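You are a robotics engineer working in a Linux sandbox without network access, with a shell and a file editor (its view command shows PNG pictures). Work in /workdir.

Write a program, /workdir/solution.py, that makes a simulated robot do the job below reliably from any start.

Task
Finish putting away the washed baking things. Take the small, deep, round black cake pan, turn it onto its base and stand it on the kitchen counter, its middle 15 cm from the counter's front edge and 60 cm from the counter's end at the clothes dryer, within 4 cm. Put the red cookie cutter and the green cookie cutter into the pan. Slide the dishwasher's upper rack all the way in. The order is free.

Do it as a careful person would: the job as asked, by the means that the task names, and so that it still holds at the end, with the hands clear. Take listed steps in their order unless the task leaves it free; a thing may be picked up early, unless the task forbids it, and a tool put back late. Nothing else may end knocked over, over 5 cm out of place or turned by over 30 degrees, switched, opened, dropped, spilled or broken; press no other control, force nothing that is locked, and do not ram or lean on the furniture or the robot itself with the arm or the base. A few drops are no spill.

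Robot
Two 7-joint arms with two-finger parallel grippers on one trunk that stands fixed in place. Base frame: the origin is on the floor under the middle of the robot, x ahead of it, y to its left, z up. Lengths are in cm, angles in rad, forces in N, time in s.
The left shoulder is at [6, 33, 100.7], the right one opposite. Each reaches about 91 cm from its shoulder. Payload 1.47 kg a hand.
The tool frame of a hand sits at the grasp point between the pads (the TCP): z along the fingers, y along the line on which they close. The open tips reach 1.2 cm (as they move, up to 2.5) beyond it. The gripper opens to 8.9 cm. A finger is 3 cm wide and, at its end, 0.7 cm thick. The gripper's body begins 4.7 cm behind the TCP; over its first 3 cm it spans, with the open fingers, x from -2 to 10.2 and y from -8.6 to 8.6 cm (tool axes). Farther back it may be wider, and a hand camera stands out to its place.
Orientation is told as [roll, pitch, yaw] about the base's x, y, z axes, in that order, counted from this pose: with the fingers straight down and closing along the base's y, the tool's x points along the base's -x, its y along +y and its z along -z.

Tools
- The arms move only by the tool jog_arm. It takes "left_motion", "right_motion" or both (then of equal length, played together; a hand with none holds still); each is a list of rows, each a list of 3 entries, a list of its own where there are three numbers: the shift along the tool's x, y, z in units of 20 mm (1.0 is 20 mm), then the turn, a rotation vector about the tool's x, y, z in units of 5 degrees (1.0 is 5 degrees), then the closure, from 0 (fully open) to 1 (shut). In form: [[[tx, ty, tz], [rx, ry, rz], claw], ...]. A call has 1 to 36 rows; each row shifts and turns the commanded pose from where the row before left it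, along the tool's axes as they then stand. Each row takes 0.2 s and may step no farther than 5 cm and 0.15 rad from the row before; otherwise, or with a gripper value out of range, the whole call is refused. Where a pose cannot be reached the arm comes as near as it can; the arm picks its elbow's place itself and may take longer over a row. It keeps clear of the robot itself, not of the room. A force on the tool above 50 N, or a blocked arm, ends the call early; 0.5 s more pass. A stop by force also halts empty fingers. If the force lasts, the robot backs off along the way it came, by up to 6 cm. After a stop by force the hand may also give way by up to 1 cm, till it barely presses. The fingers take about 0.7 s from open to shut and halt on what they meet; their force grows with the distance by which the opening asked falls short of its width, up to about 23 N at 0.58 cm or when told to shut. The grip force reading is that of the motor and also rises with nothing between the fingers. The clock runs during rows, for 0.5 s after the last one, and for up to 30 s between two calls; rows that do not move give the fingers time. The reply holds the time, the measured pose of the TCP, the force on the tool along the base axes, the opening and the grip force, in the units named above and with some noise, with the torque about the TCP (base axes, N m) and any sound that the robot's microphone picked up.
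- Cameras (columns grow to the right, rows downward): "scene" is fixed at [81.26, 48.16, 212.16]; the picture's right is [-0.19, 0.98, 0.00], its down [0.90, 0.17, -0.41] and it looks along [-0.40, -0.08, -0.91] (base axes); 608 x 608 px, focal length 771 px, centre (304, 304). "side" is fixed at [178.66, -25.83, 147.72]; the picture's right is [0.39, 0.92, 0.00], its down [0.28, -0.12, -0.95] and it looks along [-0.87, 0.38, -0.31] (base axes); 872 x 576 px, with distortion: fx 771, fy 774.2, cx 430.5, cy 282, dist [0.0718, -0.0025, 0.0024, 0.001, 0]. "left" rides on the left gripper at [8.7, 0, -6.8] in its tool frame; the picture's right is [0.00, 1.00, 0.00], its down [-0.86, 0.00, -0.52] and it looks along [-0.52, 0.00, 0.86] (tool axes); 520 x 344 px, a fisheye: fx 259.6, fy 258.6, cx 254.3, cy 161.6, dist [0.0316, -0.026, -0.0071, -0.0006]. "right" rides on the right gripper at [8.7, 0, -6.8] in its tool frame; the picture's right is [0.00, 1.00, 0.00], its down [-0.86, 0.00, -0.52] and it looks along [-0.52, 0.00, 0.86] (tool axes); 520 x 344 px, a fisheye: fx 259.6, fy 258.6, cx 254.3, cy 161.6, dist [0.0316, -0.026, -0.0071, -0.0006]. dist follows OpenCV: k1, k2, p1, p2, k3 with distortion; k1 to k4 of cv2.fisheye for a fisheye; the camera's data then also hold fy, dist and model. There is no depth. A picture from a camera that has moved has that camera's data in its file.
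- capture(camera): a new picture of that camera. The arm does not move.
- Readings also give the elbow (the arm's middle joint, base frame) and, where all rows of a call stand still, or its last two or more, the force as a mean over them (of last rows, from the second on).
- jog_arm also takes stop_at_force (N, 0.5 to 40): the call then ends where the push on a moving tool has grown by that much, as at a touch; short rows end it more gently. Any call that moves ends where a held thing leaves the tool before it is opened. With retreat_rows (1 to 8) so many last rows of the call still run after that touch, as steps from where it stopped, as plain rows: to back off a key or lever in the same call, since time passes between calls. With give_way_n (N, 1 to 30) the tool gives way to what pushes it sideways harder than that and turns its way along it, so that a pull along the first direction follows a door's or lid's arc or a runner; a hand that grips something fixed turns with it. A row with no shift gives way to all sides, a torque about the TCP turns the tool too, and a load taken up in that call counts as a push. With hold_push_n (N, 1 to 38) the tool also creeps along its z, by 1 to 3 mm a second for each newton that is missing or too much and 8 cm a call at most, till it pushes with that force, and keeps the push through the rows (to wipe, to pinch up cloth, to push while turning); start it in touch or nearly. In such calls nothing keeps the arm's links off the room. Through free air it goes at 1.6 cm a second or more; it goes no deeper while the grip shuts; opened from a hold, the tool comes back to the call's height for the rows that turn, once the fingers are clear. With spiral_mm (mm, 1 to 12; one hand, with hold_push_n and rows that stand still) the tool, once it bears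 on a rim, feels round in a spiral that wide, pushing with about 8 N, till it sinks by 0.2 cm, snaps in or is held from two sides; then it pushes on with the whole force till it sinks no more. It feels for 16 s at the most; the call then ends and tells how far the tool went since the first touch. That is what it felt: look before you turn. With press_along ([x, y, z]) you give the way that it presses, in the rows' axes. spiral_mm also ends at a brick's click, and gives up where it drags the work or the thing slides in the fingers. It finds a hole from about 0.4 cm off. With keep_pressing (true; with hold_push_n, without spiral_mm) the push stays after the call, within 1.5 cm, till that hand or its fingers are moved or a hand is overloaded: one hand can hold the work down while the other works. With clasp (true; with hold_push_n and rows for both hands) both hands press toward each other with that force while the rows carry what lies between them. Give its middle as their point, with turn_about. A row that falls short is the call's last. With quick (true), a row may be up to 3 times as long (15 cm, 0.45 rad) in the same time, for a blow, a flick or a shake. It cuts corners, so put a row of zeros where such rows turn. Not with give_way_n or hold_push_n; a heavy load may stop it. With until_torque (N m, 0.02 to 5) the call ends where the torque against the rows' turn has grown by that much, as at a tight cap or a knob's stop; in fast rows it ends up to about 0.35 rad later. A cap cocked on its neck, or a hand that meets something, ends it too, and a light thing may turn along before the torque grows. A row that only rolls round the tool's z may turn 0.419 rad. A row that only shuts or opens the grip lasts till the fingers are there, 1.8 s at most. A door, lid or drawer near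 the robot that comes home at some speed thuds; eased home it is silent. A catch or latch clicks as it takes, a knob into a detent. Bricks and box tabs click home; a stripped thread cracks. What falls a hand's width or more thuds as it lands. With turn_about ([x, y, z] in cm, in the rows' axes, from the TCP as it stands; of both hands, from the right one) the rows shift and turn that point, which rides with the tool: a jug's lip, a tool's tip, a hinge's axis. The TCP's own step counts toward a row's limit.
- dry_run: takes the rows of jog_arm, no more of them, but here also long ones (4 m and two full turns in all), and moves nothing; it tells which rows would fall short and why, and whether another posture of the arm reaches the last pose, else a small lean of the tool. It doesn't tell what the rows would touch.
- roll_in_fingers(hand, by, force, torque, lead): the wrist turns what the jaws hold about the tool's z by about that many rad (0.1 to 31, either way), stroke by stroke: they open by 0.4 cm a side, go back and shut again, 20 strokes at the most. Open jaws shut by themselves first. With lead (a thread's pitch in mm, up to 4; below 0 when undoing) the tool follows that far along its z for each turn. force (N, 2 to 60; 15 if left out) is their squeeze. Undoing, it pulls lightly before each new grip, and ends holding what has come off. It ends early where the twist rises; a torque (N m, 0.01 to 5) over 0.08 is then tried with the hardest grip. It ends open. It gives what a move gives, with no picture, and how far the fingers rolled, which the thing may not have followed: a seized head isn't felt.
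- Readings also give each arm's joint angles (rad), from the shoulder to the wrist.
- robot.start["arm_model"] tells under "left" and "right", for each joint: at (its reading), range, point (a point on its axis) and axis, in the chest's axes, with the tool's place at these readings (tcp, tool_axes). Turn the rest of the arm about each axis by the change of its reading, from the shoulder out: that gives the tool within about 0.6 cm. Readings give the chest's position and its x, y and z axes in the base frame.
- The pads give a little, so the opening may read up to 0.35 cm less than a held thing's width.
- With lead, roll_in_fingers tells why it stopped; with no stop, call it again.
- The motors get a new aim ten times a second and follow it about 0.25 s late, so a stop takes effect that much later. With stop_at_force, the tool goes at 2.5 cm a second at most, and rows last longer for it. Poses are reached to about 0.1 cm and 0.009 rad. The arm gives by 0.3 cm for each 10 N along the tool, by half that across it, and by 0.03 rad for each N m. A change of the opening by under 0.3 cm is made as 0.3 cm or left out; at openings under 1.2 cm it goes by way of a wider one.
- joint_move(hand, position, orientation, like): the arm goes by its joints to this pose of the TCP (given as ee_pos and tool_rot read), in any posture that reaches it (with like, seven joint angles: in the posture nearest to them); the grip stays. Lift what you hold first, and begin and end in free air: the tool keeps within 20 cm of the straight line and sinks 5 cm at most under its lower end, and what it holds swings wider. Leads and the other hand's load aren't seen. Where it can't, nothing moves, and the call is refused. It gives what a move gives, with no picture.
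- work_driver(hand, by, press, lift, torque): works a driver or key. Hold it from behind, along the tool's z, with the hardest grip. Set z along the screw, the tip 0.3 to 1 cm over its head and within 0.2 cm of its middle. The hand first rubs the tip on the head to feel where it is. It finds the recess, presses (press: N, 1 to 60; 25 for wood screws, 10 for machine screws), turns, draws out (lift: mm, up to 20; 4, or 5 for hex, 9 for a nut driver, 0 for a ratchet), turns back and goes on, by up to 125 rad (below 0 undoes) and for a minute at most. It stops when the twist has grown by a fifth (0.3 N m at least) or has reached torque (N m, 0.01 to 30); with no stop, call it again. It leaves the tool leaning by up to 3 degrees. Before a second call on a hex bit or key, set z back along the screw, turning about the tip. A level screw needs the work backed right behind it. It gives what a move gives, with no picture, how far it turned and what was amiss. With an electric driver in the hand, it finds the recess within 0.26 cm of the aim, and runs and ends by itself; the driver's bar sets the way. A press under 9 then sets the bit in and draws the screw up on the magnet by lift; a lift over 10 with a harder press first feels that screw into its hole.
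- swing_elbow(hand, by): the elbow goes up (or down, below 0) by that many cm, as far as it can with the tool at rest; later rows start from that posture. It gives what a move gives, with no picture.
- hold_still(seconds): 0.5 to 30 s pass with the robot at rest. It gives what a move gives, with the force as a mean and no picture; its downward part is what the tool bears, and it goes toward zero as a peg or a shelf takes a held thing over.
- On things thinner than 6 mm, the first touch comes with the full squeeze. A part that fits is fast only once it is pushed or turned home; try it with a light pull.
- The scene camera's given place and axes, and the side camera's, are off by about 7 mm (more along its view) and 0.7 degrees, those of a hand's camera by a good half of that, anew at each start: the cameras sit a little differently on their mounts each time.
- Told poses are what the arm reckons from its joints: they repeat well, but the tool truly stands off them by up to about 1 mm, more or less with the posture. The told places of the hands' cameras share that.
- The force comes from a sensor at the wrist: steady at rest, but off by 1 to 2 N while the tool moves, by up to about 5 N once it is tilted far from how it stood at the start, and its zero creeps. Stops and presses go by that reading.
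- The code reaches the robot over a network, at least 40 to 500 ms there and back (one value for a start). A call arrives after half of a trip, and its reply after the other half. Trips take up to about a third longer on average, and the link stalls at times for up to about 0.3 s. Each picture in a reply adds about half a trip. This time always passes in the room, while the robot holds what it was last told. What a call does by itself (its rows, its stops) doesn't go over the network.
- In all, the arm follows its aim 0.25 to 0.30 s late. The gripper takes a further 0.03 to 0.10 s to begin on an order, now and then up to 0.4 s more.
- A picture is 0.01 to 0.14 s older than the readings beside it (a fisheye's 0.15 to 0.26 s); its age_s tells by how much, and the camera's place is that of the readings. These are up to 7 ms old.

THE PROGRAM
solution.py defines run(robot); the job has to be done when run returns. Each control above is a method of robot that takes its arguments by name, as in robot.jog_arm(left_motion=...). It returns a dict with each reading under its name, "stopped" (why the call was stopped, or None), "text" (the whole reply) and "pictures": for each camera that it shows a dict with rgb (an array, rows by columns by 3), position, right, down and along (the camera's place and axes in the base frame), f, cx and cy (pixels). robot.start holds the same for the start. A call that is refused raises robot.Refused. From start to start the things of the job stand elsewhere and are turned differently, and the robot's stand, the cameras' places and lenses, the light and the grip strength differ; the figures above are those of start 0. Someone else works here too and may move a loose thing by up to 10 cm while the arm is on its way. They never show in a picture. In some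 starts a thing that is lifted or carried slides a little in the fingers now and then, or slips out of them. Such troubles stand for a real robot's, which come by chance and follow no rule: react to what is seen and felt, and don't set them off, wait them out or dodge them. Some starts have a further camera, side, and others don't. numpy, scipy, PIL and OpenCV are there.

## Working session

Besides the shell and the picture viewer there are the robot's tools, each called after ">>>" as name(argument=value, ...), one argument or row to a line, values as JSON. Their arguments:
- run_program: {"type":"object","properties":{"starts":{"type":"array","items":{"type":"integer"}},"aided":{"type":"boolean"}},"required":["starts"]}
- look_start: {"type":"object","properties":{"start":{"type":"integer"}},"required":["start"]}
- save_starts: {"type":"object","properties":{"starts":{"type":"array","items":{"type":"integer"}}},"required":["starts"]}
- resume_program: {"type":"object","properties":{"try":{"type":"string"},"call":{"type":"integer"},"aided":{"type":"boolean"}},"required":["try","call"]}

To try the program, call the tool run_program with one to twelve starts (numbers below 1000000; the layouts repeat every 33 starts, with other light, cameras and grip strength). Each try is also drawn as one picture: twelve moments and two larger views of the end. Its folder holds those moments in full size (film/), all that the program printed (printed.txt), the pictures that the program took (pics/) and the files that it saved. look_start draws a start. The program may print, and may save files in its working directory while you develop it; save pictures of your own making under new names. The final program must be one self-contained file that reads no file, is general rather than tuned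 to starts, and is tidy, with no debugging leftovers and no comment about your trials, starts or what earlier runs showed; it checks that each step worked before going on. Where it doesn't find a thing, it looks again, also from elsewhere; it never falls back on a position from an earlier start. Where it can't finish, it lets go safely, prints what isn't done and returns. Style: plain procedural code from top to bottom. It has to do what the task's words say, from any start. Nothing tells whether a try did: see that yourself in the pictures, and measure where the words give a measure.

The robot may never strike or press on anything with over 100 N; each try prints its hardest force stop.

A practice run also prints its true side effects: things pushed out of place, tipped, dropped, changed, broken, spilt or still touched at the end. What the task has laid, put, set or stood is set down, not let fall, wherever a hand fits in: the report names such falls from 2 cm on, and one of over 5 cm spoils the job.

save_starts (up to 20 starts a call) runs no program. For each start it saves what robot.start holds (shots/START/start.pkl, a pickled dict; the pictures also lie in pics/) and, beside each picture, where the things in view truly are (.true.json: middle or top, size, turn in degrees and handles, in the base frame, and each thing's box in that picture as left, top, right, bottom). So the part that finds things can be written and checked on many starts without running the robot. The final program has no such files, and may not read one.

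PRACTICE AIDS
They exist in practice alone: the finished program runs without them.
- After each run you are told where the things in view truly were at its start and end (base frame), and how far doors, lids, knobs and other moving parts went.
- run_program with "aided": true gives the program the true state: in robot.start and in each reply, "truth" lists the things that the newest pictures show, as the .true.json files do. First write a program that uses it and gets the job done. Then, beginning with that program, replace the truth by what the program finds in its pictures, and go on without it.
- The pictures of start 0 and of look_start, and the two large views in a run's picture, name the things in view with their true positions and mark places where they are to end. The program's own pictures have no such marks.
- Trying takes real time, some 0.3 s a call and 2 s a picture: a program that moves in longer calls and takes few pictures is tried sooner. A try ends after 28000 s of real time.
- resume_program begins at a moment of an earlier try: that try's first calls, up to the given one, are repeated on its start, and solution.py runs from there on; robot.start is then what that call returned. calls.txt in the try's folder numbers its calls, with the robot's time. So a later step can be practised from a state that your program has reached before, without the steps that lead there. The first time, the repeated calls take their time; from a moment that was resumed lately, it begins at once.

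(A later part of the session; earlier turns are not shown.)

```bash
cd /workdir; cat > summ.py <<'E'
import pickle,json,glob,os
for i in sorted(int(d) for d in os.listdir('shots')):
    s=pickle.load(open(f'shots/{i}/start.pkl','rb'))
    T={}
    for f in glob.glob(f'shots/{i}/pics/*.true.json'):
        for t in json.load(open(f))['things']:
            T[(t['name'],tuple(t.get('centre',t.get('top'))))]=t
    print('---',i,list(s['pictures']),s['left_ee_pos'],s['right_ee_pos'],s['left_tool_rot'],s['chest position'],s['chest axes'][0], s['pictures']['scene']['position'])
    for k,t in sorted(T.items()):
        if k[0] in('cup size dial','brewer lid','brew button'): continue
        print('   ',{a:b for a,b in t.items() if a not in('box','moves','shut_open')})
E
python3 summ.py
```

```text
--- 0 ['scene', 'right', 'left', 'side'] [33.89, 50.54, 113.58] [31.94, 2.26, 113.93] [0.0, 0.0, 0.0] [0.01, 0.02, 100.7] [1.0, -0.0002, 0.0] [ 81.26  48.16 212.16]
    {'name': 'cake pan', 'centre': [63.4, 41.0, 73.3], 'size': [15.8, 15.4, 4.2], 'yaw': -90.0, 'tilt': 85, 'foot_top_z': [65.4, 81.1]}
    {'name': 'cookie mold', 'centre': [30.0, 56.7, 91.6], 'size': [4.8, 4.8, 1.2], 'yaw': 148.0, 'tilt': 0, 'foot_top_z': [91.0, 92.2]}
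    {'name': 'cookie mold', 'centre': [42.6, 63.0, 91.6], 'size': [4.8, 4.8, 1.2], 'yaw': -46.0, 'tilt': 0, 'foot_top_z': [91.0, 92.2]}
    {'name': 'left counter', 'top': [27.0, 67.0, 91.0], 'size': [22.0, 132.0], 'yaw': -90.0}
    {'name': 'pod coffee brewer', 'centre': [57.0, 77.5, 104.0], 'size': [16.0, 30.0, 26.0], 'yaw': 0.0, 'tilt': 0, 'foot_top_z': [91.0, 117.0]}
    {'name': 'upper dishwasher rack', 'centre': [55.6, 51.2, 67.5], 'handles': [[55.5, 27.5, 76.0]], 'axis': [0.0, -1.0, 0.0], 'now': 36.0}
--- 1 ['scene', 'right', 'left', 'side'] [33.03, 21.1, 119.16] [37.38, -11.48, 113.53] [0.002, 0.002, 0.002] [0.0, -0.0, 100.7] [1.0, 0.0, 0.0] [ 40.16  22.67 178.79]
    {'name': 'cake pan', 'centre': [66.8, -15.9, 73.3], 'size': [15.8, 15.4, 4.2], 'yaw': -135.0, 'tilt': 85, 'foot_top_z': [65.4, 81.1]}
    {'name': 'cookie mold', 'centre': [65.1, 36.4, 91.6], 'size': [4.8, 4.8, 1.2], 'yaw': -34.0, 'tilt': 0, 'foot_top_z': [91.0, 92.2]}
    {'name': 'cookie mold', 'centre': [68.5, 26.1, 91.6], 'size': [4.8, 4.8, 1.2], 'yaw': -109.0, 'tilt': 0, 'foot_top_z': [91.0, 92.2]}
    {'name': 'left counter', 'top': [59.4, 28.3, 91.0], 'size': [22.0, 132.0], 'yaw': -135.0}
    {'name': 'radio tuning knob', 'centre': [54.0, 56.1, 125.8], 'handles': [[53.6, 55.7, 125.8]], 'axis': [0.71, 0.71, 0.0], 'pivot': [54.6, 56.7, 125.8], 'now': 40.0}
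    {'name': 'shaker cup', 'centre': [37.1, 54.8, 99.3], 'size': [9.0, 8.8, 16.5], 'yaw': -135.0, 'tilt': 0, 'foot_top_z': [91.0, 107.5]}
    {'name': 'shaker lid', 'centre': [37.1, 54.8, 109.9], 'size': [9.6, 9.6, 4.8], 'yaw': -135.0, 'tilt': 0, 'foot_top_z': [107.5, 112.3]}
    {'name': 'upper dishwasher rack', 'centre': [68.4, -3.0, 67.5], 'handles': [[51.6, -19.8, 76.0]], 'axis': [-0.71, -0.71, 0.0], 'now': 36.0}
--- 2 ['scene', 'right', 'left', 'side'] [35.1, 17.38, 114.68] [37.68, -10.63, 121.32] [0.0, 0.0, 0.002] [0.0, -0.01, 100.7] [1.0, 0.0002, 0.0] [ 46.01  21.39 179.28]
    {'name': 'cake pan', 'centre': [73.8, -15.8, 73.3], 'size': [15.8, 15.4, 4.2], 'yaw': -135.0, 'tilt': 85, 'foot_top_z': [65.4, 81.1]}
    {'name': 'cookie mold', 'centre': [69.2, 33.3, 91.6], 'size': [4.8, 4.8, 1.2], 'yaw': 164.0, 'tilt': 0, 'foot_top_z': [91.0, 92.2]}
    {'name': 'cookie mold', 'centre': [71.4, 16.4, 91.6], 'size': [4.8, 4.8, 1.2], 'yaw': -45.0, 'tilt': 0, 'foot_top_z': [91.0, 92.2]}
    {'name': 'left counter', 'top': [66.5, 28.3, 91.0], 'size': [22.0, 132.0], 'yaw': -135.0}
    {'name': 'shaker cup', 'centre': [44.2, 54.8, 99.3], 'size': [9.0, 8.8, 16.5], 'yaw': -135.0, 'tilt': 0, 'foot_top_z': [91.0, 107.5]}
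    {'name': 'shaker lid', 'centre': [44.2, 54.8, 109.9], 'size': [9.6, 9.6, 4.8], 'yaw': -135.0, 'tilt': 0, 'foot_top_z': [107.5, 112.3]}
    {'name': 'upper dishwasher rack', 'centre': [75.5, -3.0, 67.5], 'handles': [[58.7, -19.8, 76.0]], 'axis': [-0.71, -0.71, 0.0], 'now': 36.0}
--- 3 ['scene', 'right', 'left', 'side'] [32.12, 22.41, 117.06] [37.87, -9.98, 117.29] [0.002, 0.002, 0.002] [-0.02, -0.01, 100.7] [1.0, 0.0002, 0.0] [ 53.53  36.62 176.98]
    {'name': 'cake pan', 'centre': [70.3, -12.3, 73.3], 'size': [15.8, 15.4, 4.2], 'yaw': -135.0, 'tilt': 85, 'foot_top_z': [65.4, 81.1]}
    {'name': 'cookie mold', 'centre': [59.1, 22.5, 91.6], 'size': [4.8, 4.8, 1.2], 'yaw': 155.0, 'tilt': 0, 'foot_top_z': [91.0, 92.2]}
    {'name': 'cookie mold', 'centre': [69.4, 32.2, 91.6], 'size': [4.8, 4.8, 1.2], 'yaw': -64.0, 'tilt': 0, 'foot_top_z': [91.0, 92.2]}
    {'name': 'left counter', 'top': [62.9, 31.8, 91.0], 'size': [22.0, 132.0], 'yaw': -135.0}
    {'name': 'shaker cup', 'centre': [40.6, 58.3, 99.3], 'size': [9.0, 8.8, 16.5], 'yaw': -135.0, 'tilt': 0, 'foot_top_z': [91.0, 107.5]}
    {'name': 'shaker lid', 'centre': [40.6, 58.3, 109.9], 'size': [9.6, 9.6, 4.8], 'yaw': -135.0, 'tilt': 0, 'foot_top_z': [107.5, 112.3]}
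    {'name': 'upper dishwasher rack', 'centre': [72.0, 0.5, 67.5], 'handles': [[55.2, -16.3, 76.0]], 'axis': [-0.71, -0.71, 0.0], 'now': 36.0}
--- 4 ['scene', 'right', 'left', 'side'] [33.93, 19.56, 115.6] [35.5, -16.59, 123.35] [0.002, 0.0, 0.0] [0.01, 0.01, 100.7] [1.0, 0.0002, 0.0] [ 36.93  22.45 178.06]
    {'name': 'cake pan', 'centre': [70.3, -19.4, 73.3], 'size': [15.8, 15.4, 4.2], 'yaw': -135.0, 'tilt': 85, 'foot_top_z': [65.4, 81.1]}
    {'name': 'cookie mold', 'centre': [67.7, 20.4, 91.6], 'size': [4.8, 4.8, 1.2], 'yaw': 76.0, 'tilt': 0, 'foot_top_z': [91.0, 92.2]}
    {'name': 'cookie mold', 'centre': [76.8, 22.5, 91.6], 'size': [4.8, 4.8, 1.2], 'yaw': 118.0, 'tilt': 0, 'foot_top_z': [91.0, 92.2]}
    {'name': 'left counter', 'top': [62.9, 24.8, 91.0], 'size': [22.0, 132.0], 'yaw': -135.0}
    {'name': 'radio tuning knob', 'centre': [57.5, 52.6, 125.8], 'handles': [[57.1, 52.2, 125.8]], 'axis': [0.71, 0.71, 0.0], 'pivot': [58.1, 53.2, 125.8], 'now': 40.0}
    {'name': 'shaker cup', 'centre': [40.6, 51.3, 99.3], 'size': [9.0, 8.8, 16.5], 'yaw': -135.0, 'tilt': 0, 'foot_top_z': [91.0, 107.5]}
    {'name': 'shaker lid', 'centre': [40.6, 51.3, 109.9], 'size': [9.6, 9.6, 4.8], 'yaw': -135.0, 'tilt': 0, 'foot_top_z': [107.5, 112.3]}
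    {'name': 'upper dishwasher rack', 'centre': [72.0, -6.6, 67.5], 'handles': [[55.2, -23.3, 76.0]], 'axis': [-0.71, -0.71, 0.0], 'now': 36.0}
--- 5 ['scene', 'right', 'left', 'side'] [35.65, 16.22, 123.1] [34.95, -17.65, 123.94] [0.0, 0.0, 0.002] [-0.01, -0.02, 100.68] [1.0, 0.0002, 0.0] [ 49.02  26.   178.95]
    {'name': 'cake pan', 'centre': [70.3, -19.4, 73.3], 'size': [15.8, 15.4, 4.2], 'yaw': -135.0, 'tilt': 85, 'foot_top_z': [65.4, 81.1]}
    {'name': 'cookie mold', 'centre': [67.2, 24.8, 91.6], 'size': [4.8, 4.8, 1.2], 'yaw': 163.0, 'tilt': 0, 'foot_top_z': [91.0, 92.2]}
    {'name': 'cookie mold', 'centre': [72.1, 14.1, 91.6], 'size': [4.8, 4.8, 1.2], 'yaw': -140.0, 'tilt': 0, 'foot_top_z': [91.0, 92.2]}
    {'name': 'left counter', 'top': [62.9, 24.8, 91.0], 'size': [22.0, 132.0], 'yaw': -135.0}
    {'name': 'radio tuning knob', 'centre': [57.5, 52.6, 125.8], 'handles': [[57.1, 52.2, 125.8]], 'axis': [0.71, 0.71, 0.0], 'pivot': [58.1, 53.2, 125.8], 'now': 40.0}
    {'name': 'shaker cup', 'centre': [40.6, 51.3, 99.3], 'size': [9.0, 8.8, 16.5], 'yaw': -135.0, 'tilt': 0, 'foot_top_z': [91.0, 107.5]}
    {'name': 'shaker lid', 'centre': [40.6, 51.3, 109.9], 'size': [9.6, 9.6, 4.8], 'yaw': -135.0, 'tilt': 0, 'foot_top_z': [107.5, 112.3]}
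    {'name': 'upper dishwasher rack', 'centre': [72.0, -6.6, 67.5], 'handles': [[55.2, -23.3, 76.0]], 'axis': [-0.71, -0.71, 0.0], 'now': 36.0}
--- 6 ['scene', 'right', 'left', 'side'] [32.18, 22.35, 122.0] [37.21, -12.17, 118.87] [0.0, 0.002, 0.0] [0.0, -0.0, 100.69] [1.0, 0.0, 0.0] [ 51.98  19.68 181.31]
    {'name': 'cake pan', 'centre': [70.3, -12.3, 73.3], 'size': [15.8, 15.4, 4.2], 'yaw': -135.0, 'tilt': 85, 'foot_top_z': [65.4, 81.1]}
    {'name': 'cookie mold', 'centre': [64.1, 33.7, 91.6], 'size': [4.8, 4.8, 1.2], 'yaw': -46.0, 'tilt': 0, 'foot_top_z': [91.0, 92.2]}
    {'name': 'cookie mold', 'centre': [65.0, 15.9, 91.6], 'size': [4.8, 4.8, 1.2], 'yaw': 73.0, 'tilt': 0, 'foot_top_z': [91.0, 92.2]}
    {'name': 'left counter', 'top': [62.9, 31.8, 91.0], 'size': [22.0, 132.0], 'yaw': -135.0}
    {'name': 'shaker cup', 'centre': [40.7, 58.3, 99.3], 'size': [9.0, 8.8, 16.5], 'yaw': -135.0, 'tilt': 0, 'foot_top_z': [91.0, 107.5]}
    {'name': 'shaker lid', 'centre': [40.7, 58.3, 109.9], 'size': [9.6, 9.6, 4.8], 'yaw': -135.0, 'tilt': 0, 'foot_top_z': [107.5, 112.3]}
    {'name': 'upper dishwasher rack', 'centre': [72.0, 0.5, 67.5], 'handles': [[55.2, -16.3, 76.0]], 'axis': [-0.71, -0.71, 0.0], 'now': 36.0}
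--- 7 ['scene', 'right', 'left', 'side'] [38.96, -4.38, 113.28] [18.66, -71.07, 121.29] [0.0, 0.0, 0.002] [-0.01, -0.01, 100.71] [1.0, 0.0, 0.0] [ 46.56  -1.51 184.39]
    {'name': 'cake pan', 'centre': [41.0, -63.4, 73.3], 'size': [15.8, 15.4, 4.2], 'yaw': 180.0, 'tilt': 85, 'foot_top_z': [65.4, 81.1]}
    {'name': 'cookie mold', 'centre': [56.4, -53.2, 91.6], 'size': [4.8, 4.8, 1.2], 'yaw': -36.0, 'tilt': 0, 'foot_top_z': [91.0, 92.2]}
    {'name': 'cookie mold', 'centre': [61.4, -27.6, 91.6], 'size': [4.8, 4.8, 1.2], 'yaw': 91.0, 'tilt': 0, 'foot_top_z': [91.0, 92.2]}
    {'name': 'drink mix tub', 'centre': [70.0, 20.0, 95.7], 'size': [9.2, 9.2, 9.5], 'yaw': -135.0, 'tilt': 0, 'foot_top_z': [91.0, 100.5]}
    {'name': 'left counter', 'top': [67.0, -27.0, 91.0], 'size': [22.0, 132.0], 'yaw': -180.0}
    {'name': 'shaker cup', 'centre': [70.0, 7.5, 99.3], 'size': [9.0, 8.8, 16.5], 'yaw': -180.0, 'tilt': 0, 'foot_top_z': [91.0, 107.5]}
    {'name': 'shaker lid', 'centre': [70.0, 7.5, 109.9], 'size': [9.6, 9.6, 4.8], 'yaw': -180.0, 'tilt': 0, 'foot_top_z': [107.5, 112.3]}
    {'name': 'upper dishwasher rack', 'centre': [51.2, -55.6, 67.5], 'handles': [[27.5, -55.5, 76.0]], 'axis': [-1.0, 0.0, 0.0], 'now': 36.0}
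--- 8 ['scene', 'right', 'left', 'side'] [39.98, 23.31, 116.48] [37.31, -11.86, 122.77] [0.0, 0.0, 0.0] [0.0, 0.0, 100.7] [1.0, 0.0002, 0.0] [ 32.18  38.14 210.82]
    {'name': 'cake pan', 'centre': [66.8, -15.8, 73.3], 'size': [15.8, 15.4, 4.2], 'yaw': -135.0, 'tilt': 85, 'foot_top_z': [65.4, 81.1]}
    {'name': 'cookie mold', 'centre': [50.8, 22.4, 91.6], 'size': [4.8, 4.8, 1.2], 'yaw': 14.0, 'tilt': 0, 'foot_top_z': [91.0, 92.2]}
    {'name': 'cookie mold', 'centre': [68.8, 34.7, 91.6], 'size': [4.8, 4.8, 1.2], 'yaw': 54.0, 'tilt': 0, 'foot_top_z': [91.0, 92.2]}
    {'name': 'left counter', 'top': [59.4, 28.3, 91.0], 'size': [22.0, 132.0], 'yaw': -135.0}
    {'name': 'radio tuning knob', 'centre': [54.0, 56.1, 125.8], 'handles': [[53.6, 55.7, 125.8]], 'axis': [0.71, 0.71, 0.0], 'pivot': [54.6, 56.8, 125.8], 'now': 40.0}
    {'name': 'shaker cup', 'centre': [37.1, 54.8, 99.3], 'size': [9.0, 8.8, 16.5], 'yaw': -135.0, 'tilt': 0, 'foot_top_z': [91.0, 107.5]}
    {'name': 'shaker lid', 'centre': [37.1, 54.8, 109.9], 'size': [9.6, 9.6, 4.8], 'yaw': -135.0, 'tilt': 0, 'foot_top_z': [107.5, 112.3]}
    {'name': 'upper dishwasher rack', 'centre': [68.4, -3.0, 67.5], 'handles': [[51.6, -19.8, 76.0]], 'axis': [-0.71, -0.71, 0.0], 'now': 36.0}
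--- 9 ['scene', 'right', 'left', 'side'] [32.53, 21.77, 117.94] [37.03, -12.92, 116.27] [0.0, 0.0, 0.0] [0.0, 0.0, 100.7] [1.0, 0.0, 0.0] [ 35.82  28.53 179.25]
    {'name': 'cake pan', 'centre': [70.3, -12.3, 73.3], 'size': [15.8, 15.4, 4.2], 'yaw': -135.0, 'tilt': 85, 'foot_top_z': [65.4, 81.1]}
    {'name': 'cookie mold', 'centre': [60.4, 31.1, 91.6], 'size': [4.8, 4.8, 1.2], 'yaw': 138.0, 'tilt': 0, 'foot_top_z': [91.0, 92.2]}
    {'name': 'cookie mold', 'centre': [66.7, 26.8, 91.6], 'size': [4.8, 4.8, 1.2], 'yaw': 95.0, 'tilt': 0, 'foot_top_z': [91.0, 92.2]}
    {'name': 'left counter', 'top': [62.9, 31.8, 91.0], 'size': [22.0, 132.0], 'yaw': -135.0}
    {'name': 'shaker cup', 'centre': [40.7, 58.3, 99.3], 'size': [9.0, 8.8, 16.5], 'yaw': -135.0, 'tilt': 0, 'foot_top_z': [91.0, 107.5]}
    {'name': 'shaker lid', 'centre': [40.7, 58.3, 109.9], 'size': [9.6, 9.6, 4.8], 'yaw': -135.0, 'tilt': 0, 'foot_top_z': [107.5, 112.3]}
    {'name': 'upper dishwasher rack', 'centre': [72.0, 0.5, 67.5], 'handles': [[55.2, -16.3, 76.0]], 'axis': [-0.71, -0.71, 0.0], 'now': 36.0}
--- 10 ['scene', 'right', 'left', 'side'] [34.12, 19.16, 117.04] [36.91, -13.16, 116.7] [0.0, 0.0, 0.0] [0.02, 0.0, 100.69] [1.0, 0.0, 0.0] [ 41.21  23.93 180.83]
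    {'name': 'cake pan', 'centre': [70.3, -12.3, 73.3], 'size': [15.8, 15.4, 4.2], 'yaw': -135.0, 'tilt': 85, 'foot_top_z': [65.4, 81.1]}
    {'name': 'cookie mold', 'centre': [65.5, 28.8, 91.6], 'size': [4.8, 4.8, 1.2], 'yaw': -153.0, 'tilt': 0, 'foot_top_z': [91.0, 92.2]}
    {'name': 'cookie mold', 'centre': [75.1, 6.9, 91.6], 'size': [4.8, 4.8, 1.2], 'yaw': 106.0, 'tilt': 0, 'foot_top_z': [91.0, 92.2]}
    {'name': 'left counter', 'top': [62.9, 31.8, 91.0], 'size': [22.0, 132.0], 'yaw': -135.0}
    {'name': 'shaker cup', 'centre': [40.7, 58.3, 99.3], 'size': [9.0, 8.8, 16.5], 'yaw': -135.0, 'tilt': 0, 'foot_top_z': [91.0, 107.5]}
    {'name': 'shaker lid', 'centre': [40.7, 58.3, 109.9], 'size': [9.6, 9.6, 4.8], 'yaw': -135.0, 'tilt': 0, 'foot_top_z': [107.5, 112.3]}
    {'name': 'upper dishwasher rack', 'centre': [72.0, 0.5, 67.5], 'handles': [[55.2, -16.3, 76.0]], 'axis': [-0.71, -0.71, 0.0], 'now': 36.0}
--- 11 ['scene', 'right', 'left', 'side'] [36.91, 13.14, 120.44] [35.64, -16.24, 122.3] [0.0, 0.0, 0.002] [-0.01, -0.0, 100.72] [1.0, 0.0002, 0.0] [ 43.98  26.16 178.74]
    {'name': 'cake pan', 'centre': [70.3, -19.4, 73.3], 'size': [15.8, 15.4, 4.2], 'yaw': -135.0, 'tilt': 85, 'foot_top_z': [65.4, 81.1]}
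    {'name': 'cookie mold', 'centre': [60.9, 13.2, 91.6], 'size': [4.8, 4.8, 1.2], 'yaw': 144.0, 'tilt': 0, 'foot_top_z': [91.0, 92.2]}
    {'name': 'cookie mold', 'centre': [63.9, 21.9, 91.6], 'size': [4.8, 4.8, 1.2], 'yaw': 14.0, 'tilt': 0, 'foot_top_z': [91.0, 92.2]}
    {'name': 'left counter', 'top': [62.9, 24.8, 91.0], 'size': [22.0, 132.0], 'yaw': -135.0}
    {'name': 'radio tuning knob', 'centre': [57.5, 52.6, 125.8], 'handles': [[57.1, 52.2, 125.8]], 'axis': [0.71, 0.71, 0.0], 'pivot': [58.1, 53.2, 125.8], 'now': 40.0}
    {'name': 'shaker cup', 'centre': [40.6, 51.3, 99.3], 'size': [9.0, 8.8, 16.5], 'yaw': -135.0, 'tilt': 0, 'foot_top_z': [91.0, 107.5]}
    {'name': 'shaker lid', 'centre': [40.6, 51.3, 109.9], 'size': [9.6, 9.6, 4.8], 'yaw': -135.0, 'tilt': 0, 'foot_top_z': [107.5, 112.3]}
    {'name': 'upper dishwasher rack', 'centre': [72.0, -6.6, 67.5], 'handles': [[55.2, -23.3, 76.0]], 'axis': [-0.71, -0.71, 0.0], 'now': 36.0}
--- 12 ['scene', 'right', 'left', 'side'] [35.95, 15.42, 122.63] [35.3, -17.01, 122.68] [-0.002, 0.0, 0.0] [0.01, -0.01, 100.71] [1.0, 0.0002, 0.0] [ 30.54  -3.18 176.58]
    {'name': 'cake pan', 'centre': [73.8, -22.9, 73.3], 'size': [15.8, 15.4, 4.2], 'yaw': -135.0, 'tilt': 85, 'foot_top_z': [65.4, 81.1]}
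    {'name': 'cookie mold', 'centre': [67.5, 23.4, 91.6], 'size': [4.8, 4.8, 1.2], 'yaw': -4.0, 'tilt': 0, 'foot_top_z': [91.0, 92.2]}
    {'name': 'cookie mold', 'centre': [82.3, 20.5, 91.6], 'size': [4.8, 4.8, 1.2], 'yaw': 67.0, 'tilt': 0, 'foot_top_z': [91.0, 92.2]}
    {'name': 'left counter', 'top': [66.5, 21.2, 91.0], 'size': [22.0, 132.0], 'yaw': -135.0}
    {'name': 'radio tuning knob', 'centre': [61.0, 49.0, 125.8], 'handles': [[60.7, 48.7, 125.8]], 'axis': [0.71, 0.71, 0.0], 'pivot': [61.7, 49.7, 125.8], 'now': 40.0}
    {'name': 'shaker cup', 'centre': [44.2, 47.7, 99.3], 'size': [9.0, 8.8, 16.5], 'yaw': -135.0, 'tilt': 0, 'foot_top_z': [91.0, 107.5]}
    {'name': 'shaker lid', 'centre': [44.2, 47.7, 109.9], 'size': [9.6, 9.6, 4.8], 'yaw': -135.0, 'tilt': 0, 'foot_top_z': [107.5, 112.3]}
    {'name': 'upper dishwasher rack', 'centre': [75.5, -10.1, 67.5], 'handles': [[58.7, -26.9, 76.0]], 'axis': [-0.71, -0.71, 0.0], 'now': 36.0}
--- 13 ['scene', 'right', 'left', 'side'] [35.09, 17.52, 120.49] [35.43, -16.62, 116.62] [-0.002, -0.002, 0.002] [0.01, -0.01, 100.71] [1.0, 0.0002, 0.0] [ 41.51  46.18 208.98]
    {'name': 'cake pan', 'centre': [70.3, -19.4, 73.3], 'size': [15.8, 15.4, 4.2], 'yaw': -135.0, 'tilt': 85, 'foot_top_z': [65.4, 81.1]}
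    {'name': 'cookie mold', 'centre': [62.8, 18.4, 91.6], 'size': [4.8, 4.8, 1.2], 'yaw': 54.0, 'tilt': 0, 'foot_top_z': [91.0, 92.2]}
    {'name': 'cookie mold', 'centre': [74.3, 27.1, 91.6], 'size': [4.8, 4.8, 1.2], 'yaw': -123.0, 'tilt': 0, 'foot_top_z': [91.0, 92.2]}
    {'name': 'left counter', 'top': [62.9, 24.8, 91.0], 'size': [22.0, 132.0], 'yaw': -135.0}
    {'name': 'radio tuning knob', 'centre': [57.5, 52.6, 125.8], 'handles': [[57.1, 52.2, 125.8]], 'axis': [0.71, 0.71, 0.0], 'pivot': [58.1, 53.2, 125.8], 'now': 40.0}
    {'name': 'shaker cup', 'centre': [40.6, 51.3, 99.3], 'size': [9.0, 8.8, 16.5], 'yaw': -135.0, 'tilt': 0, 'foot_top_z': [91.0, 107.5]}
    {'name': 'shaker lid', 'centre': [40.6, 51.3, 109.9], 'size': [9.6, 9.6, 4.8], 'yaw': -135.0, 'tilt': 0, 'foot_top_z': [107.5, 112.3]}
    {'name': 'upper dishwasher rack', 'centre': [72.0, -6.6, 67.5], 'handles': [[55.2, -23.3, 76.0]], 'axis': [-0.71, -0.71, 0.0], 'now': 36.0}
--- 14 ['scene', 'right', 'left', 'side'] [32.35, 22.04, 113.63] [36.96, -12.9, 115.74] [0.0, 0.002, 0.0] [-0.0, 0.01, 100.7] [1.0, 0.0002, 0.0] [ 45.12  30.46 177.04]
    {'name': 'cake pan', 'centre': [73.8, -15.8, 73.3], 'size': [15.8, 15.4, 4.2], 'yaw': -135.0, 'tilt': 85, 'foot_top_z': [65.4, 81.1]}
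    {'name': 'cookie mold', 'centre': [62.3, 26.0, 91.6], 'size': [4.8, 4.8, 1.2], 'yaw': -18.0, 'tilt': 0, 'foot_top_z': [91.0, 92.2]}
    {'name': 'cookie mold', 'centre': [74.4, 37.2, 91.6], 'size': [4.8, 4.8, 1.2], 'yaw': 41.0, 'tilt': 0, 'foot_top_z': [91.0, 92.2]}
    {'name': 'left counter', 'top': [66.5, 28.3, 91.0], 'size': [22.0, 132.0], 'yaw': -135.0}
    {'name': 'shaker cup', 'centre': [44.2, 54.8, 99.3], 'size': [9.0, 8.8, 16.5], 'yaw': -135.0, 'tilt': 0, 'foot_top_z': [91.0, 107.5]}
    {'name': 'shaker lid', 'centre': [44.2, 54.8, 109.9], 'size': [9.6, 9.6, 4.8], 'yaw': -135.0, 'tilt': 0, 'foot_top_z': [107.5, 112.3]}
    {'name': 'upper dishwasher rack', 'centre': [75.5, -3.0, 67.5], 'handles': [[58.7, -19.8, 76.0]], 'axis': [-0.71, -0.71, 0.0], 'now': 36.0}
--- 15 ['scene', 'right', 'left', 'side'] [33.9, 19.63, 122.26] [38.39, -7.72, 115.4] [0.0, 0.0, 0.0] [0.01, -0.01, 100.69] [1.0, 0.0002, 0.0] [ 57.08  10.45 179.78]
    {'name': 'cake pan', 'centre': [63.2, -12.3, 73.3], 'size': [15.8, 15.4, 4.2], 'yaw': -135.0, 'tilt': 85, 'foot_top_z': [65.4, 81.1]}
    {'name': 'cookie mold', 'centre': [56.3, 25.6, 91.6], 'size': [4.8, 4.8, 1.2], 'yaw': -6.0, 'tilt': 0, 'foot_top_z': [91.0, 92.2]}
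    {'name': 'cookie mold', 'centre': [70.4, 25.1, 91.6], 'size': [4.8, 4.8, 1.2], 'yaw': 156.0, 'tilt': 0, 'foot_top_z': [91.0, 92.2]}
    {'name': 'left counter', 'top': [55.9, 31.8, 91.0], 'size': [22.0, 132.0], 'yaw': -135.0}
    {'name': 'radio tuning knob', 'centre': [50.4, 59.6, 125.8], 'handles': [[50.1, 59.3, 125.8]], 'axis': [0.71, 0.71, 0.0], 'pivot': [51.1, 60.3, 125.8], 'now': 40.0}
    {'name': 'shaker lid', 'centre': [33.6, 58.3, 109.9], 'size': [9.6, 9.6, 4.8], 'yaw': -135.0, 'tilt': 0, 'foot_top_z': [107.5, 112.3]}
    {'name': 'upper dishwasher rack', 'centre': [64.9, 0.5, 67.5], 'handles': [[48.1, -16.3, 76.0]], 'axis': [-0.71, -0.71, 0.0], 'now': 36.0}
--- 16 ['scene', 'right', 'left', 'side'] [39.66, 23.88, 116.39] [38.02, -9.23, 120.89] [0.002, 0.002, 0.002] [-0.01, -0.01, 100.71] [1.0, 0.0, 0.0] [ 34.22  30.46 176.36]
    {'name': 'cake pan', 'centre': [66.8, -15.9, 73.3], 'size': [15.8, 15.4, 4.2], 'yaw': -135.0, 'tilt': 85, 'foot_top_z': [65.4, 81.1]}
    {'name': 'cookie mold', 'centre': [57.6, 24.0, 91.6], 'size': [4.8, 4.8, 1.2], 'yaw': -81.0, 'tilt': 0, 'foot_top_z': [91.0, 92.2]}
    {'name': 'cookie mold', 'centre': [64.3, 32.0, 91.6], 'size': [4.8, 4.8, 1.2], 'yaw': -158.0, 'tilt': 0, 'foot_top_z': [91.0, 92.2]}
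    {'name': 'left counter', 'top': [59.4, 28.3, 91.0], 'size': [22.0, 132.0], 'yaw': -135.0}
    {'name': 'radio tuning knob', 'centre': [54.0, 56.1, 125.8], 'handles': [[53.6, 55.7, 125.8]], 'axis': [0.71, 0.71, 0.0], 'pivot': [54.6, 56.7, 125.8], 'now': 40.0}
    {'name': 'shaker cup', 'centre': [37.1, 54.8, 99.3], 'size': [9.0, 8.8, 16.5], 'yaw': -135.0, 'tilt': 0, 'foot_top_z': [91.0, 107.5]}
    {'name': 'shaker lid', 'centre': [37.1, 54.8, 109.9], 'size': [9.6, 9.6, 4.8], 'yaw': -135.0, 'tilt': 0, 'foot_top_z': [107.5, 112.3]}
    {'name': 'upper dishwasher rack', 'centre': [68.4, -3.0, 67.5], 'handles': [[51.6, -19.8, 76.0]], 'axis': [-0.71, -0.71, 0.0], 'now': 36.0}
--- 17 ['scene', 'right', 'left', 'side'] [36.81, 13.39, 115.32] [36.9, -13.07, 117.82] [-0.001, -0.002, 0.0] [-0.02, -0.0, 100.7] [1.0, 0.0002, 0.0] [ 44.58  22.73 178.69]
    {'name': 'cake pan', 'centre': [73.8, -22.9, 73.3], 'size': [15.8, 15.4, 4.2], 'yaw': -135.0, 'tilt': 85, 'foot_top_z': [65.4, 81.1]}
    {'name': 'cookie mold', 'centre': [76.9, 11.5, 91.6], 'size': [4.8, 4.8, 1.2], 'yaw': 50.0, 'tilt': 0, 'foot_top_z': [91.0, 92.2]}
    {'name': 'cookie mold', 'centre': [82.7, 20.5, 91.6], 'size': [4.8, 4.8, 1.2], 'yaw': -26.0, 'tilt': 0, 'foot_top_z': [91.0, 92.2]}
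    {'name': 'left counter', 'top': [66.5, 21.2, 91.0], 'size': [22.0, 132.0], 'yaw': -135.0}
    {'name': 'radio tuning knob', 'centre': [61.0, 49.0, 125.8], 'handles': [[60.7, 48.7, 125.8]], 'axis': [0.71, 0.71, 0.0], 'pivot': [61.7, 49.7, 125.8], 'now': 40.0}
    {'name': 'shaker cup', 'centre': [44.2, 47.7, 99.3], 'size': [9.0, 8.8, 16.5], 'yaw': -135.0, 'tilt': 0, 'foot_top_z': [91.0, 107.5]}
    {'name': 'shaker lid', 'centre': [44.2, 47.7, 109.9], 'size': [9.6, 9.6, 4.8], 'yaw': -135.0, 'tilt': 0, 'foot_top_z': [107.5, 112.3]}
    {'name': 'upper dishwasher rack', 'centre': [75.5, -10.1, 67.5], 'handles': [[58.7, -26.9, 76.0]], 'axis': [-0.71, -0.71, 0.0], 'now': 36.0}
--- 18 ['scene', 'right', 'left', 'side'] [36.62, 13.98, 115.09] [35.38, -16.82, 115.59] [0.0, 0.0, 0.0] [0.0, -0.0, 100.71] [1.0, 0.0002, 0.0] [ 39.89  26.52 178.34]
    {'name': 'cake pan', 'centre': [70.3, -19.4, 73.3], 'size': [15.8, 15.4, 4.2], 'yaw': -135.0, 'tilt': 85, 'foot_top_z': [65.4, 81.1]}
    {'name': 'cookie mold', 'centre': [56.4, 18.9, 91.6], 'size': [4.8, 4.8, 1.2], 'yaw': -81.0, 'tilt': 0, 'foot_top_z': [91.0, 92.2]}
    {'name': 'cookie mold', 'centre': [62.5, 13.3, 91.6], 'size': [4.8, 4.8, 1.2], 'yaw': -82.0, 'tilt': 0, 'foot_top_z': [91.0, 92.2]}
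    {'name': 'left counter', 'top': [62.9, 24.8, 91.0], 'size': [22.0, 132.0], 'yaw': -135.0}
    {'name': 'shaker cup', 'centre': [40.6, 51.3, 99.3], 'size': [9.0, 8.8, 16.5], 'yaw': -135.0, 'tilt': 0, 'foot_top_z': [91.0, 107.5]}
    {'name': 'shaker lid', 'centre': [40.6, 51.3, 109.9], 'size': [9.6, 9.6, 4.8], 'yaw': -135.0, 'tilt': 0, 'foot_top_z': [107.5, 112.3]}
    {'name': 'upper dishwasher rack', 'centre': [72.0, -6.6, 67.5], 'handles': [[55.2, -23.3, 76.0]], 'axis': [-0.71, -0.71, 0.0], 'now': 36.0}
--- 19 ['scene', 'right', 'left', 'side'] [32.11, 22.5, 121.33] [31.55, -5.56, 122.89] [-0.002, 0.0, 0.002] [-0.01, 0.0, 100.7] [1.0, 0.0002, 0.0] [ 42.34  48.18 175.68]
    {'name': 'cake pan', 'centre': [70.3, -5.2, 73.3], 'size': [15.8, 15.4, 4.2], 'yaw': -135.0, 'tilt': 85, 'foot_top_z': [65.4, 81.1]}
    {'name': 'cookie mold', 'centre': [60.0, 29.4, 91.6], 'size': [4.8, 4.8, 1.2], 'yaw': 137.0, 'tilt': 0, 'foot_top_z': [91.0, 92.2]}
    {'name': 'cookie mold', 'centre': [73.6, 38.0, 91.6], 'size': [4.8, 4.8, 1.2], 'yaw': -126.0, 'tilt': 0, 'foot_top_z': [91.0, 92.2]}
    {'name': 'left counter', 'top': [62.9, 38.9, 91.0], 'size': [22.0, 132.0], 'yaw': -135.0}
    {'name': 'upper dishwasher rack', 'centre': [72.0, 7.6, 67.5], 'handles': [[55.2, -9.2, 76.0]], 'axis': [-0.71, -0.71, 0.0], 'now': 36.0}
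```

```bash
cd /workdir; mkdir -p v; cat > mont.py <<'E'
import sys,cv2,numpy as np
def mont(files,out,cols,scale=1.0,labels=None):
    ims=[]
    for k,f in enumerate(files):
        im=cv2.imread(f) if isinstance(f,str) else f
        if im is None: continue
        im=cv2.resize(im,None,fx=scale,fy=scale,interpolation=cv2.INTER_AREA if scale<1 else cv2.INTER_CUBIC)
        cv2.putText(im,str(labels[k]) if labels else (f[-28:] if isinstance(f,str) else str(k)),(3,14),0,0.45,(0,255,255),1)
        ims.append(im)
    h=max(i.shape[0] for i in ims); w=max(i.shape[1] for i in ims)
    rows=(len(ims)+cols-1)//cols
    M=np.zeros((rows*h,cols*w,3),np.uint8)
    for k,im in enumerate(ims):
        M[(k//cols)*h:(k//cols)*h+im.shape[0],(k%cols)*w:(k%cols)*w+im.shape[1]]=im
    cv2.imwrite(out,M)
if __name__=='__main__':
    mont(sys.argv[4:],sys.argv[1],int(sys.argv[2]),float(sys.argv[3]))
E
python3 mont.py v/a.png 4 0.75 shots/{1..12}/pics/000_scene.png; python3 mont.py v/b.png 3 1 shots/{1..12}/pics/000_left.png
```

```text
(no output)
```

View /workdir/v/a.png

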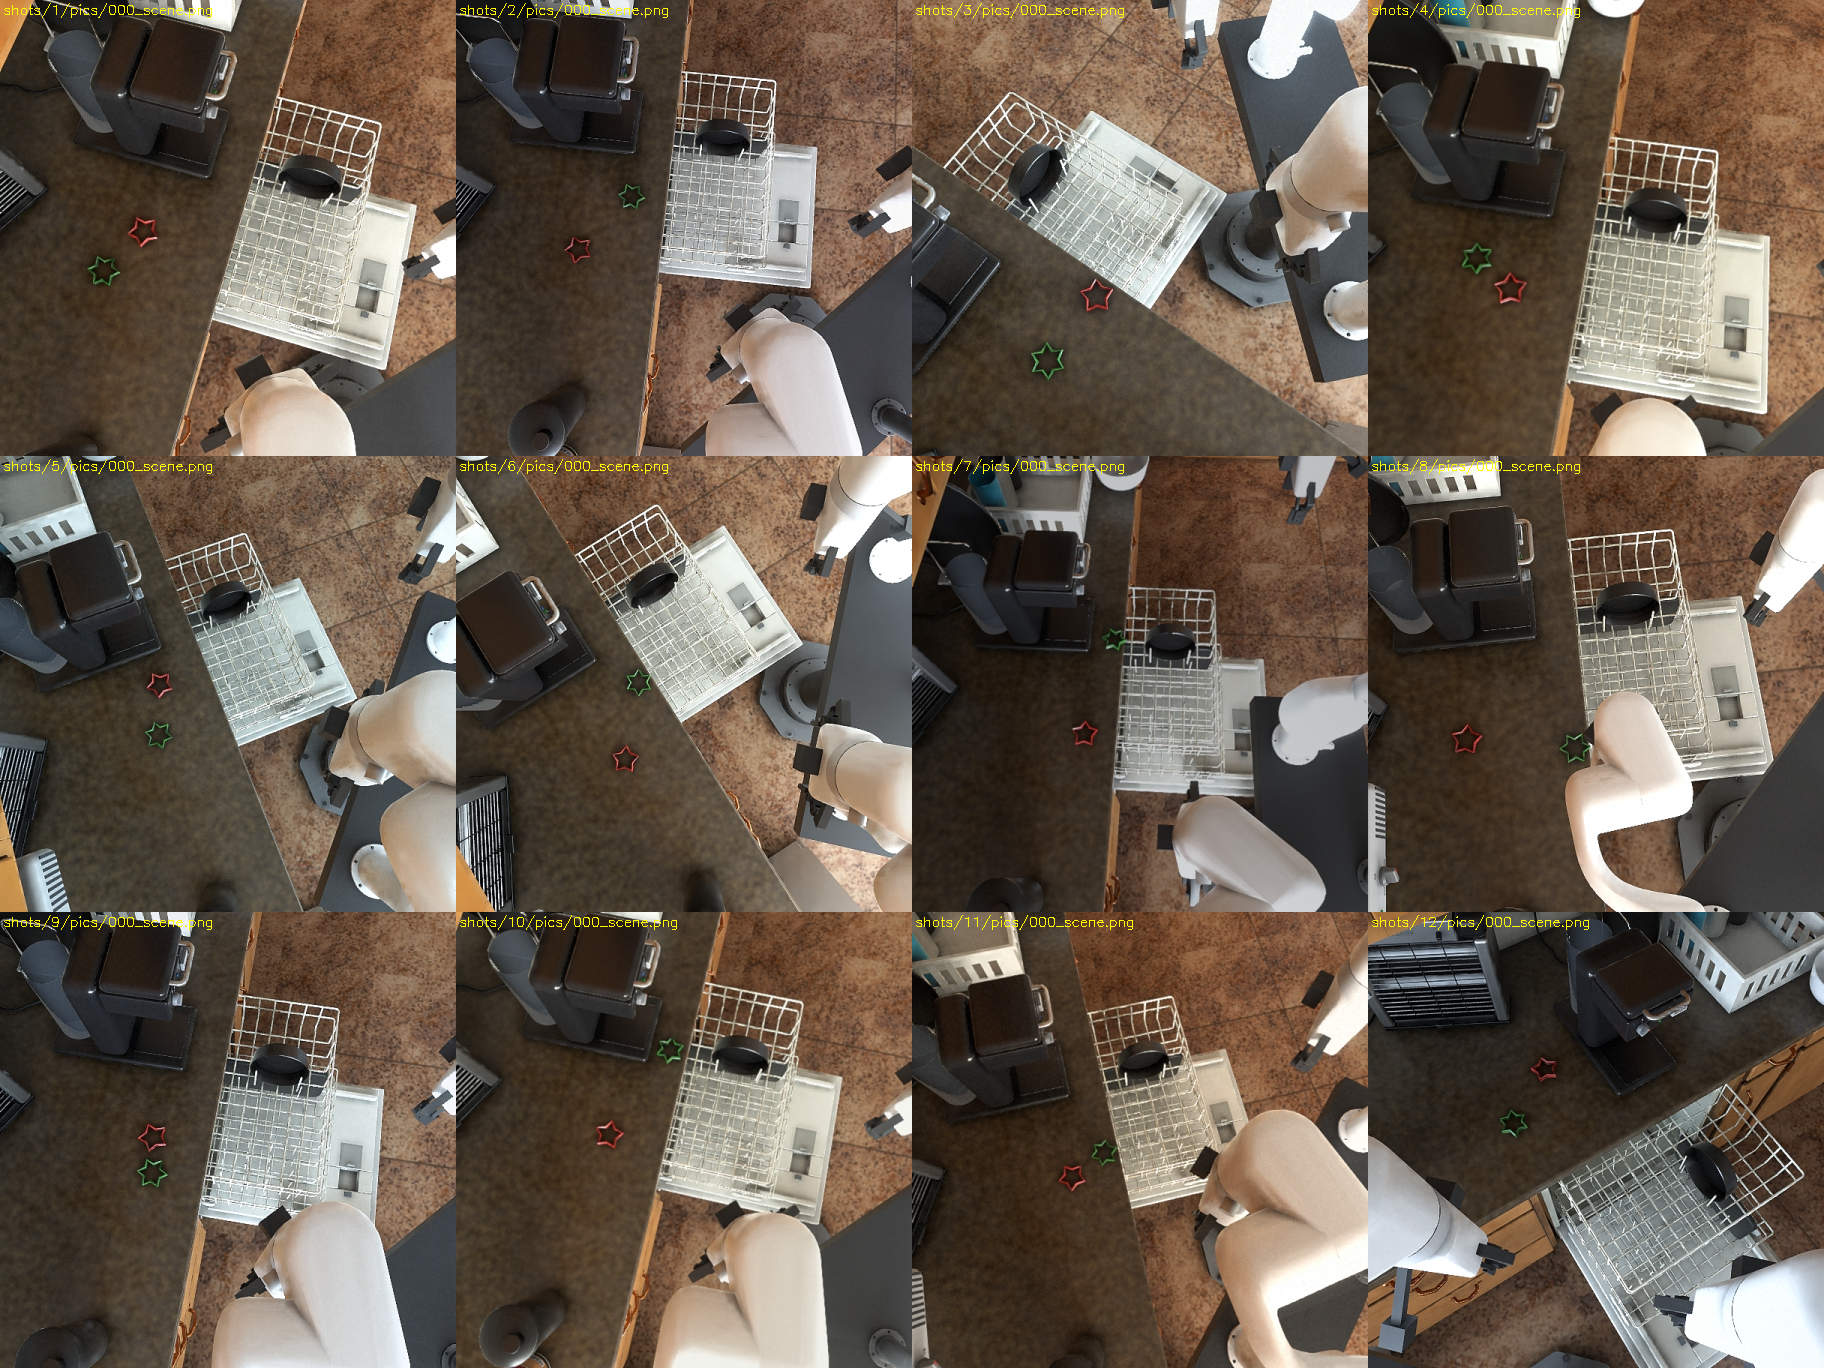

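View /workdir/v/b.png

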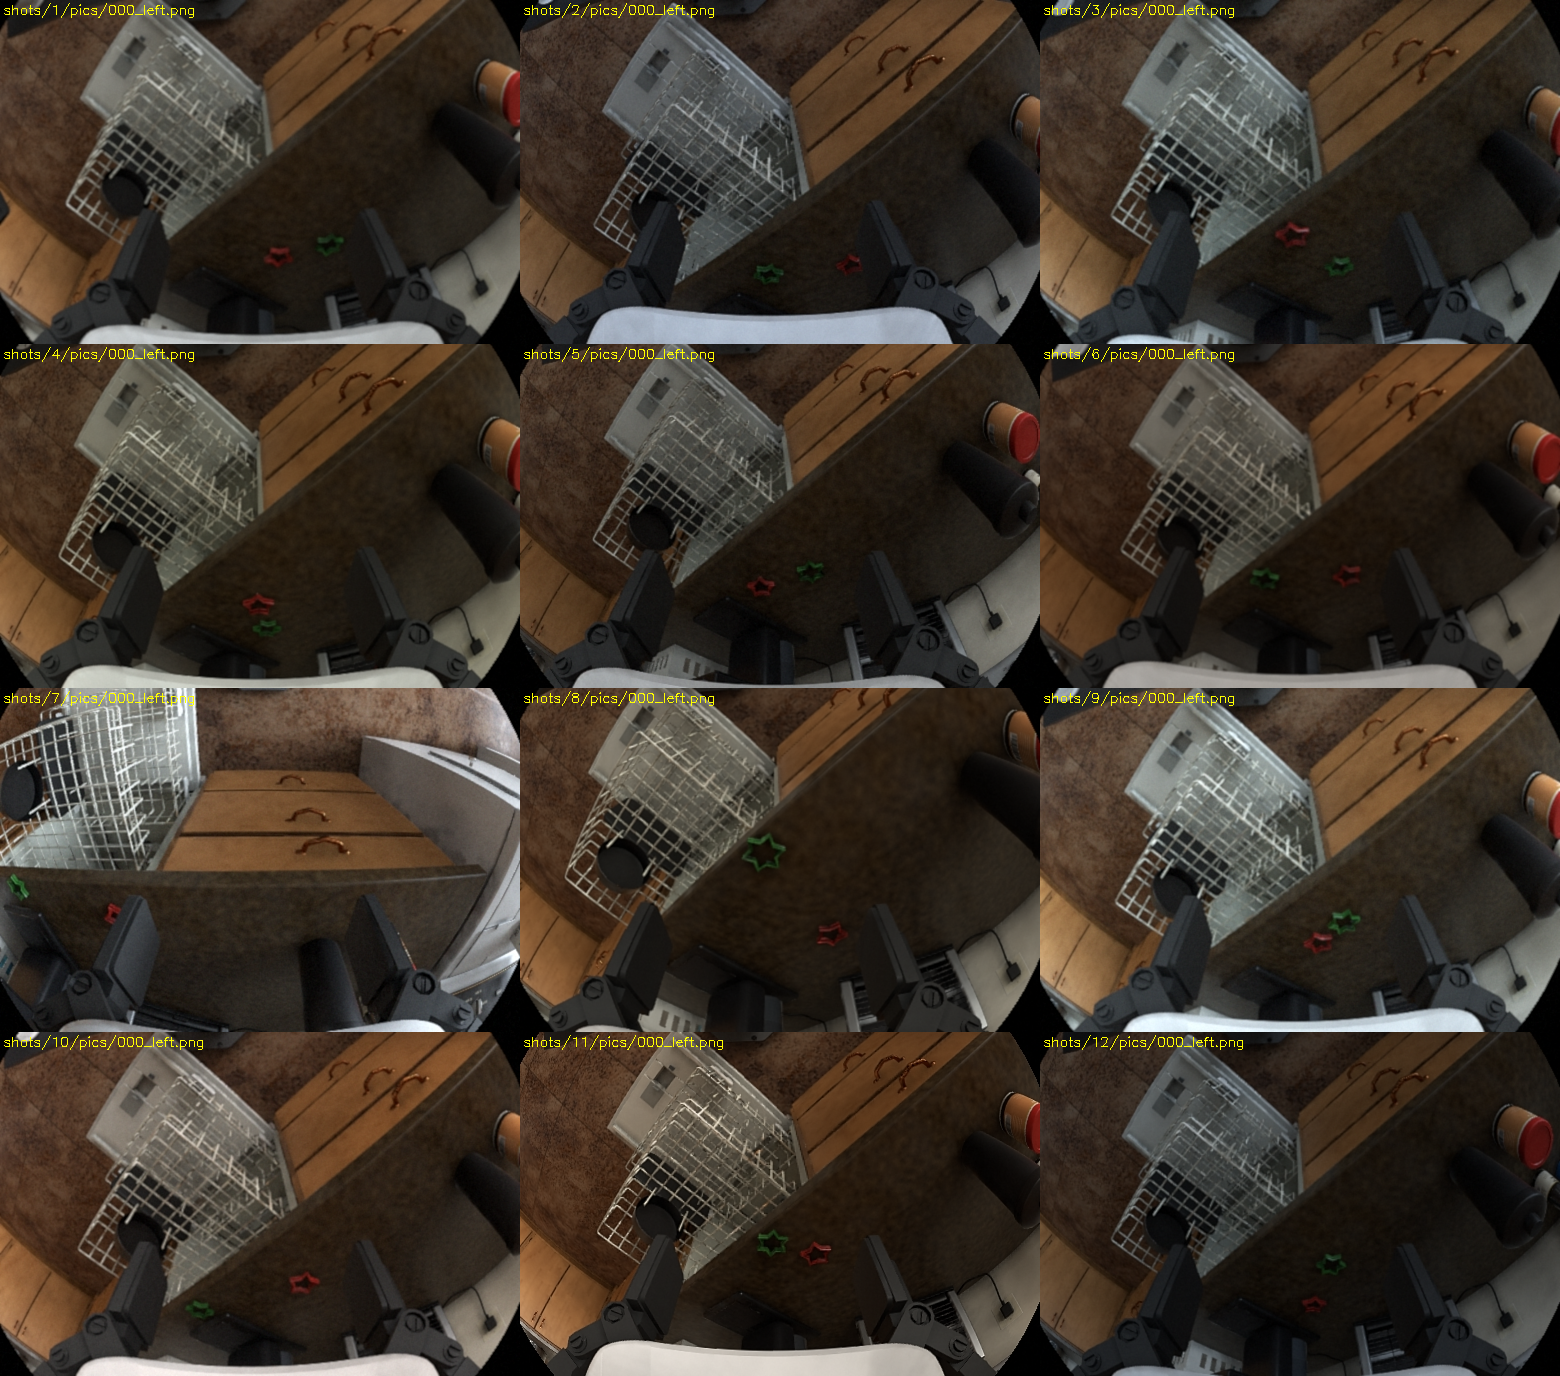

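>>> save_starts(
  starts=[20,21,22,23,24,25,26,27,28,29,30,31,32,33,40,66,73],
)

```text
shots/20: start.pkl, pics/000_scene.true.json, pics/000_right.true.json, pics/000_left.true.json, pics/000_side.true.json
shots/21: start.pkl, pics/000_scene.true.json, pics/000_right.true.json, pics/000_left.true.json, pics/000_side.true.json
shots/22: start.pkl, pics/000_scene.true.json, pics/000_right.true.json, pics/000_left.true.json, pics/000_side.true.json
shots/23: start.pkl, pics/000_scene.true.json, pics/000_right.true.json, pics/000_left.true.json, pics/000_side.true.json
shots/24: start.pkl, pics/000_scene.true.json, pics/000_right.true.json, pics/000_left.true.json, pics/000_side.true.json
shots/25: start.pkl, pics/000_scene.true.json, pics/000_right.true.json, pics/000_left.true.json, pics/000_side.true.json
shots/26: start.pkl, pics/000_scene.true.json, pics/000_right.true.json, pics/000_left.true.json, pics/000_side.true.json
shots/27: start.pkl, pics/000_scene.true.json, pics/000_right.true.json, pics/000_left.true.json, pics/000_side.true.json
shots/28: start.pkl, pics/000_scene.true.json, pics/000_right.true.json, pics/000_left.true.json, pics/000_side.true.json
shots/29: start.pkl, pics/000_scene.true.json, pics/000_right.true.json, pics/000_left.true.json, pics/000_side.true.json
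shots/30: start.pkl, pics/000_scene.true.json, pics/000_right.true.json, pics/000_left.true.json, pics/000_side.true.json
shots/31: start.pkl, pics/000_scene.true.json, pics/000_right.true.json, pics/000_left.true.json, pics/000_side.true.json
shots/32: start.pkl, pics/000_scene.true.json, pics/000_right.true.json, pics/000_left.true.json, pics/000_side.true.json
shots/33: start.pkl, pics/000_scene.true.json, pics/000_right.true.json, pics/000_left.true.json, pics/000_side.true.json
shots/40: start.pkl, pics/000_scene.true.json, pics/000_right.true.json, pics/000_left.true.json, pics/000_side.true.json
shots/66: start.pkl, pics/000_scene.true.json, pics/000_right.true.json, pics/000_left.true.json, pics/000_side.true.json
shots/73: start.pkl, pics/000_scene.true.json, pics/000_right.true.json, pics/000_left.true.json, pics/000_side.true.json
```

>>> look_start(
  start=7,
)

```text
clock: 0.0
left_ee_pos: [38.96, -4.38, 113.28]
left_tool_rot: [0.0, 0.0, 0.002]
left_wrist_force: [0.0, 0.0, 0.0]
left_moment: [0.0, 0.0, 0.0]
left_grip_width: 8.88
left_grasp_force: 0.1
left_joint angles: [0.728, 0.103, 0.131, 1.443, -0.012, 1.597, -2.283]
left_elbow: [11.61, 27.01, 129.31]
right_ee_pos: [18.66, -71.07, 121.29]
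right_tool_rot: [0.0, 0.0, 0.002]
right_wrist_force: [0.0, 0.0, 0.0]
right_moment: [0.0, 0.0, 0.0]
right_grip_width: 8.88
right_grasp_force: 0.0
right_joint angles: [-1.428, -0.147, 0.154, 1.48, 0.023, 1.806, 1.869]
right_elbow: [6.89, -33.7, 130.39]
chest position: [-0.01, -0.01, 100.71]
chest axes: [[1.0, 0.0, 0.0], [0.0, 1.0, 0.0], [0.0, 0.0, 1.0]]
pictures: runs/003_start7/pics/000_scene.png, runs/003_start7/pics/000_right.png, runs/003_start7/pics/000_left.png, runs/003_start7/pics/000_side.png
```

>>> look_start(
  start=1,
)

```text
clock: 0.0
left_ee_pos: [33.03, 21.1, 119.16]
left_tool_rot: [0.002, 0.002, 0.002]
left_wrist_force: [0.0, 0.0, 0.0]
left_moment: [0.0, 0.0, 0.0]
left_grip_width: 8.89
left_grasp_force: 0.0
left_joint angles: [1.059, -0.576, -0.38, 1.854, -0.211, 1.826, -2.457]
left_elbow: [1.89, 44.29, 127.91]
right_ee_pos: [37.38, -11.48, 113.53]
right_tool_rot: [0.0, 0.0, 0.002]
right_wrist_force: [0.0, 0.0, 0.0]
right_moment: [0.0, 0.0, 0.0]
right_grip_width: 8.89
right_grasp_force: 0.0
right_joint angles: [0.939, -0.318, -0.269, 1.868, -0.084, 1.581, -2.461]
right_elbow: [4.6, -37.3, 130.08]
chest position: [0.0, -0.0, 100.7]
chest axes: [[1.0, 0.0, 0.0], [0.0, 1.0, 0.0], [0.0, 0.0, 1.0]]
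pictures: runs/004_start1/pics/000_scene.png, runs/004_start1/pics/000_right.png, runs/004_start1/pics/000_left.png, runs/004_start1/pics/000_side.png
```

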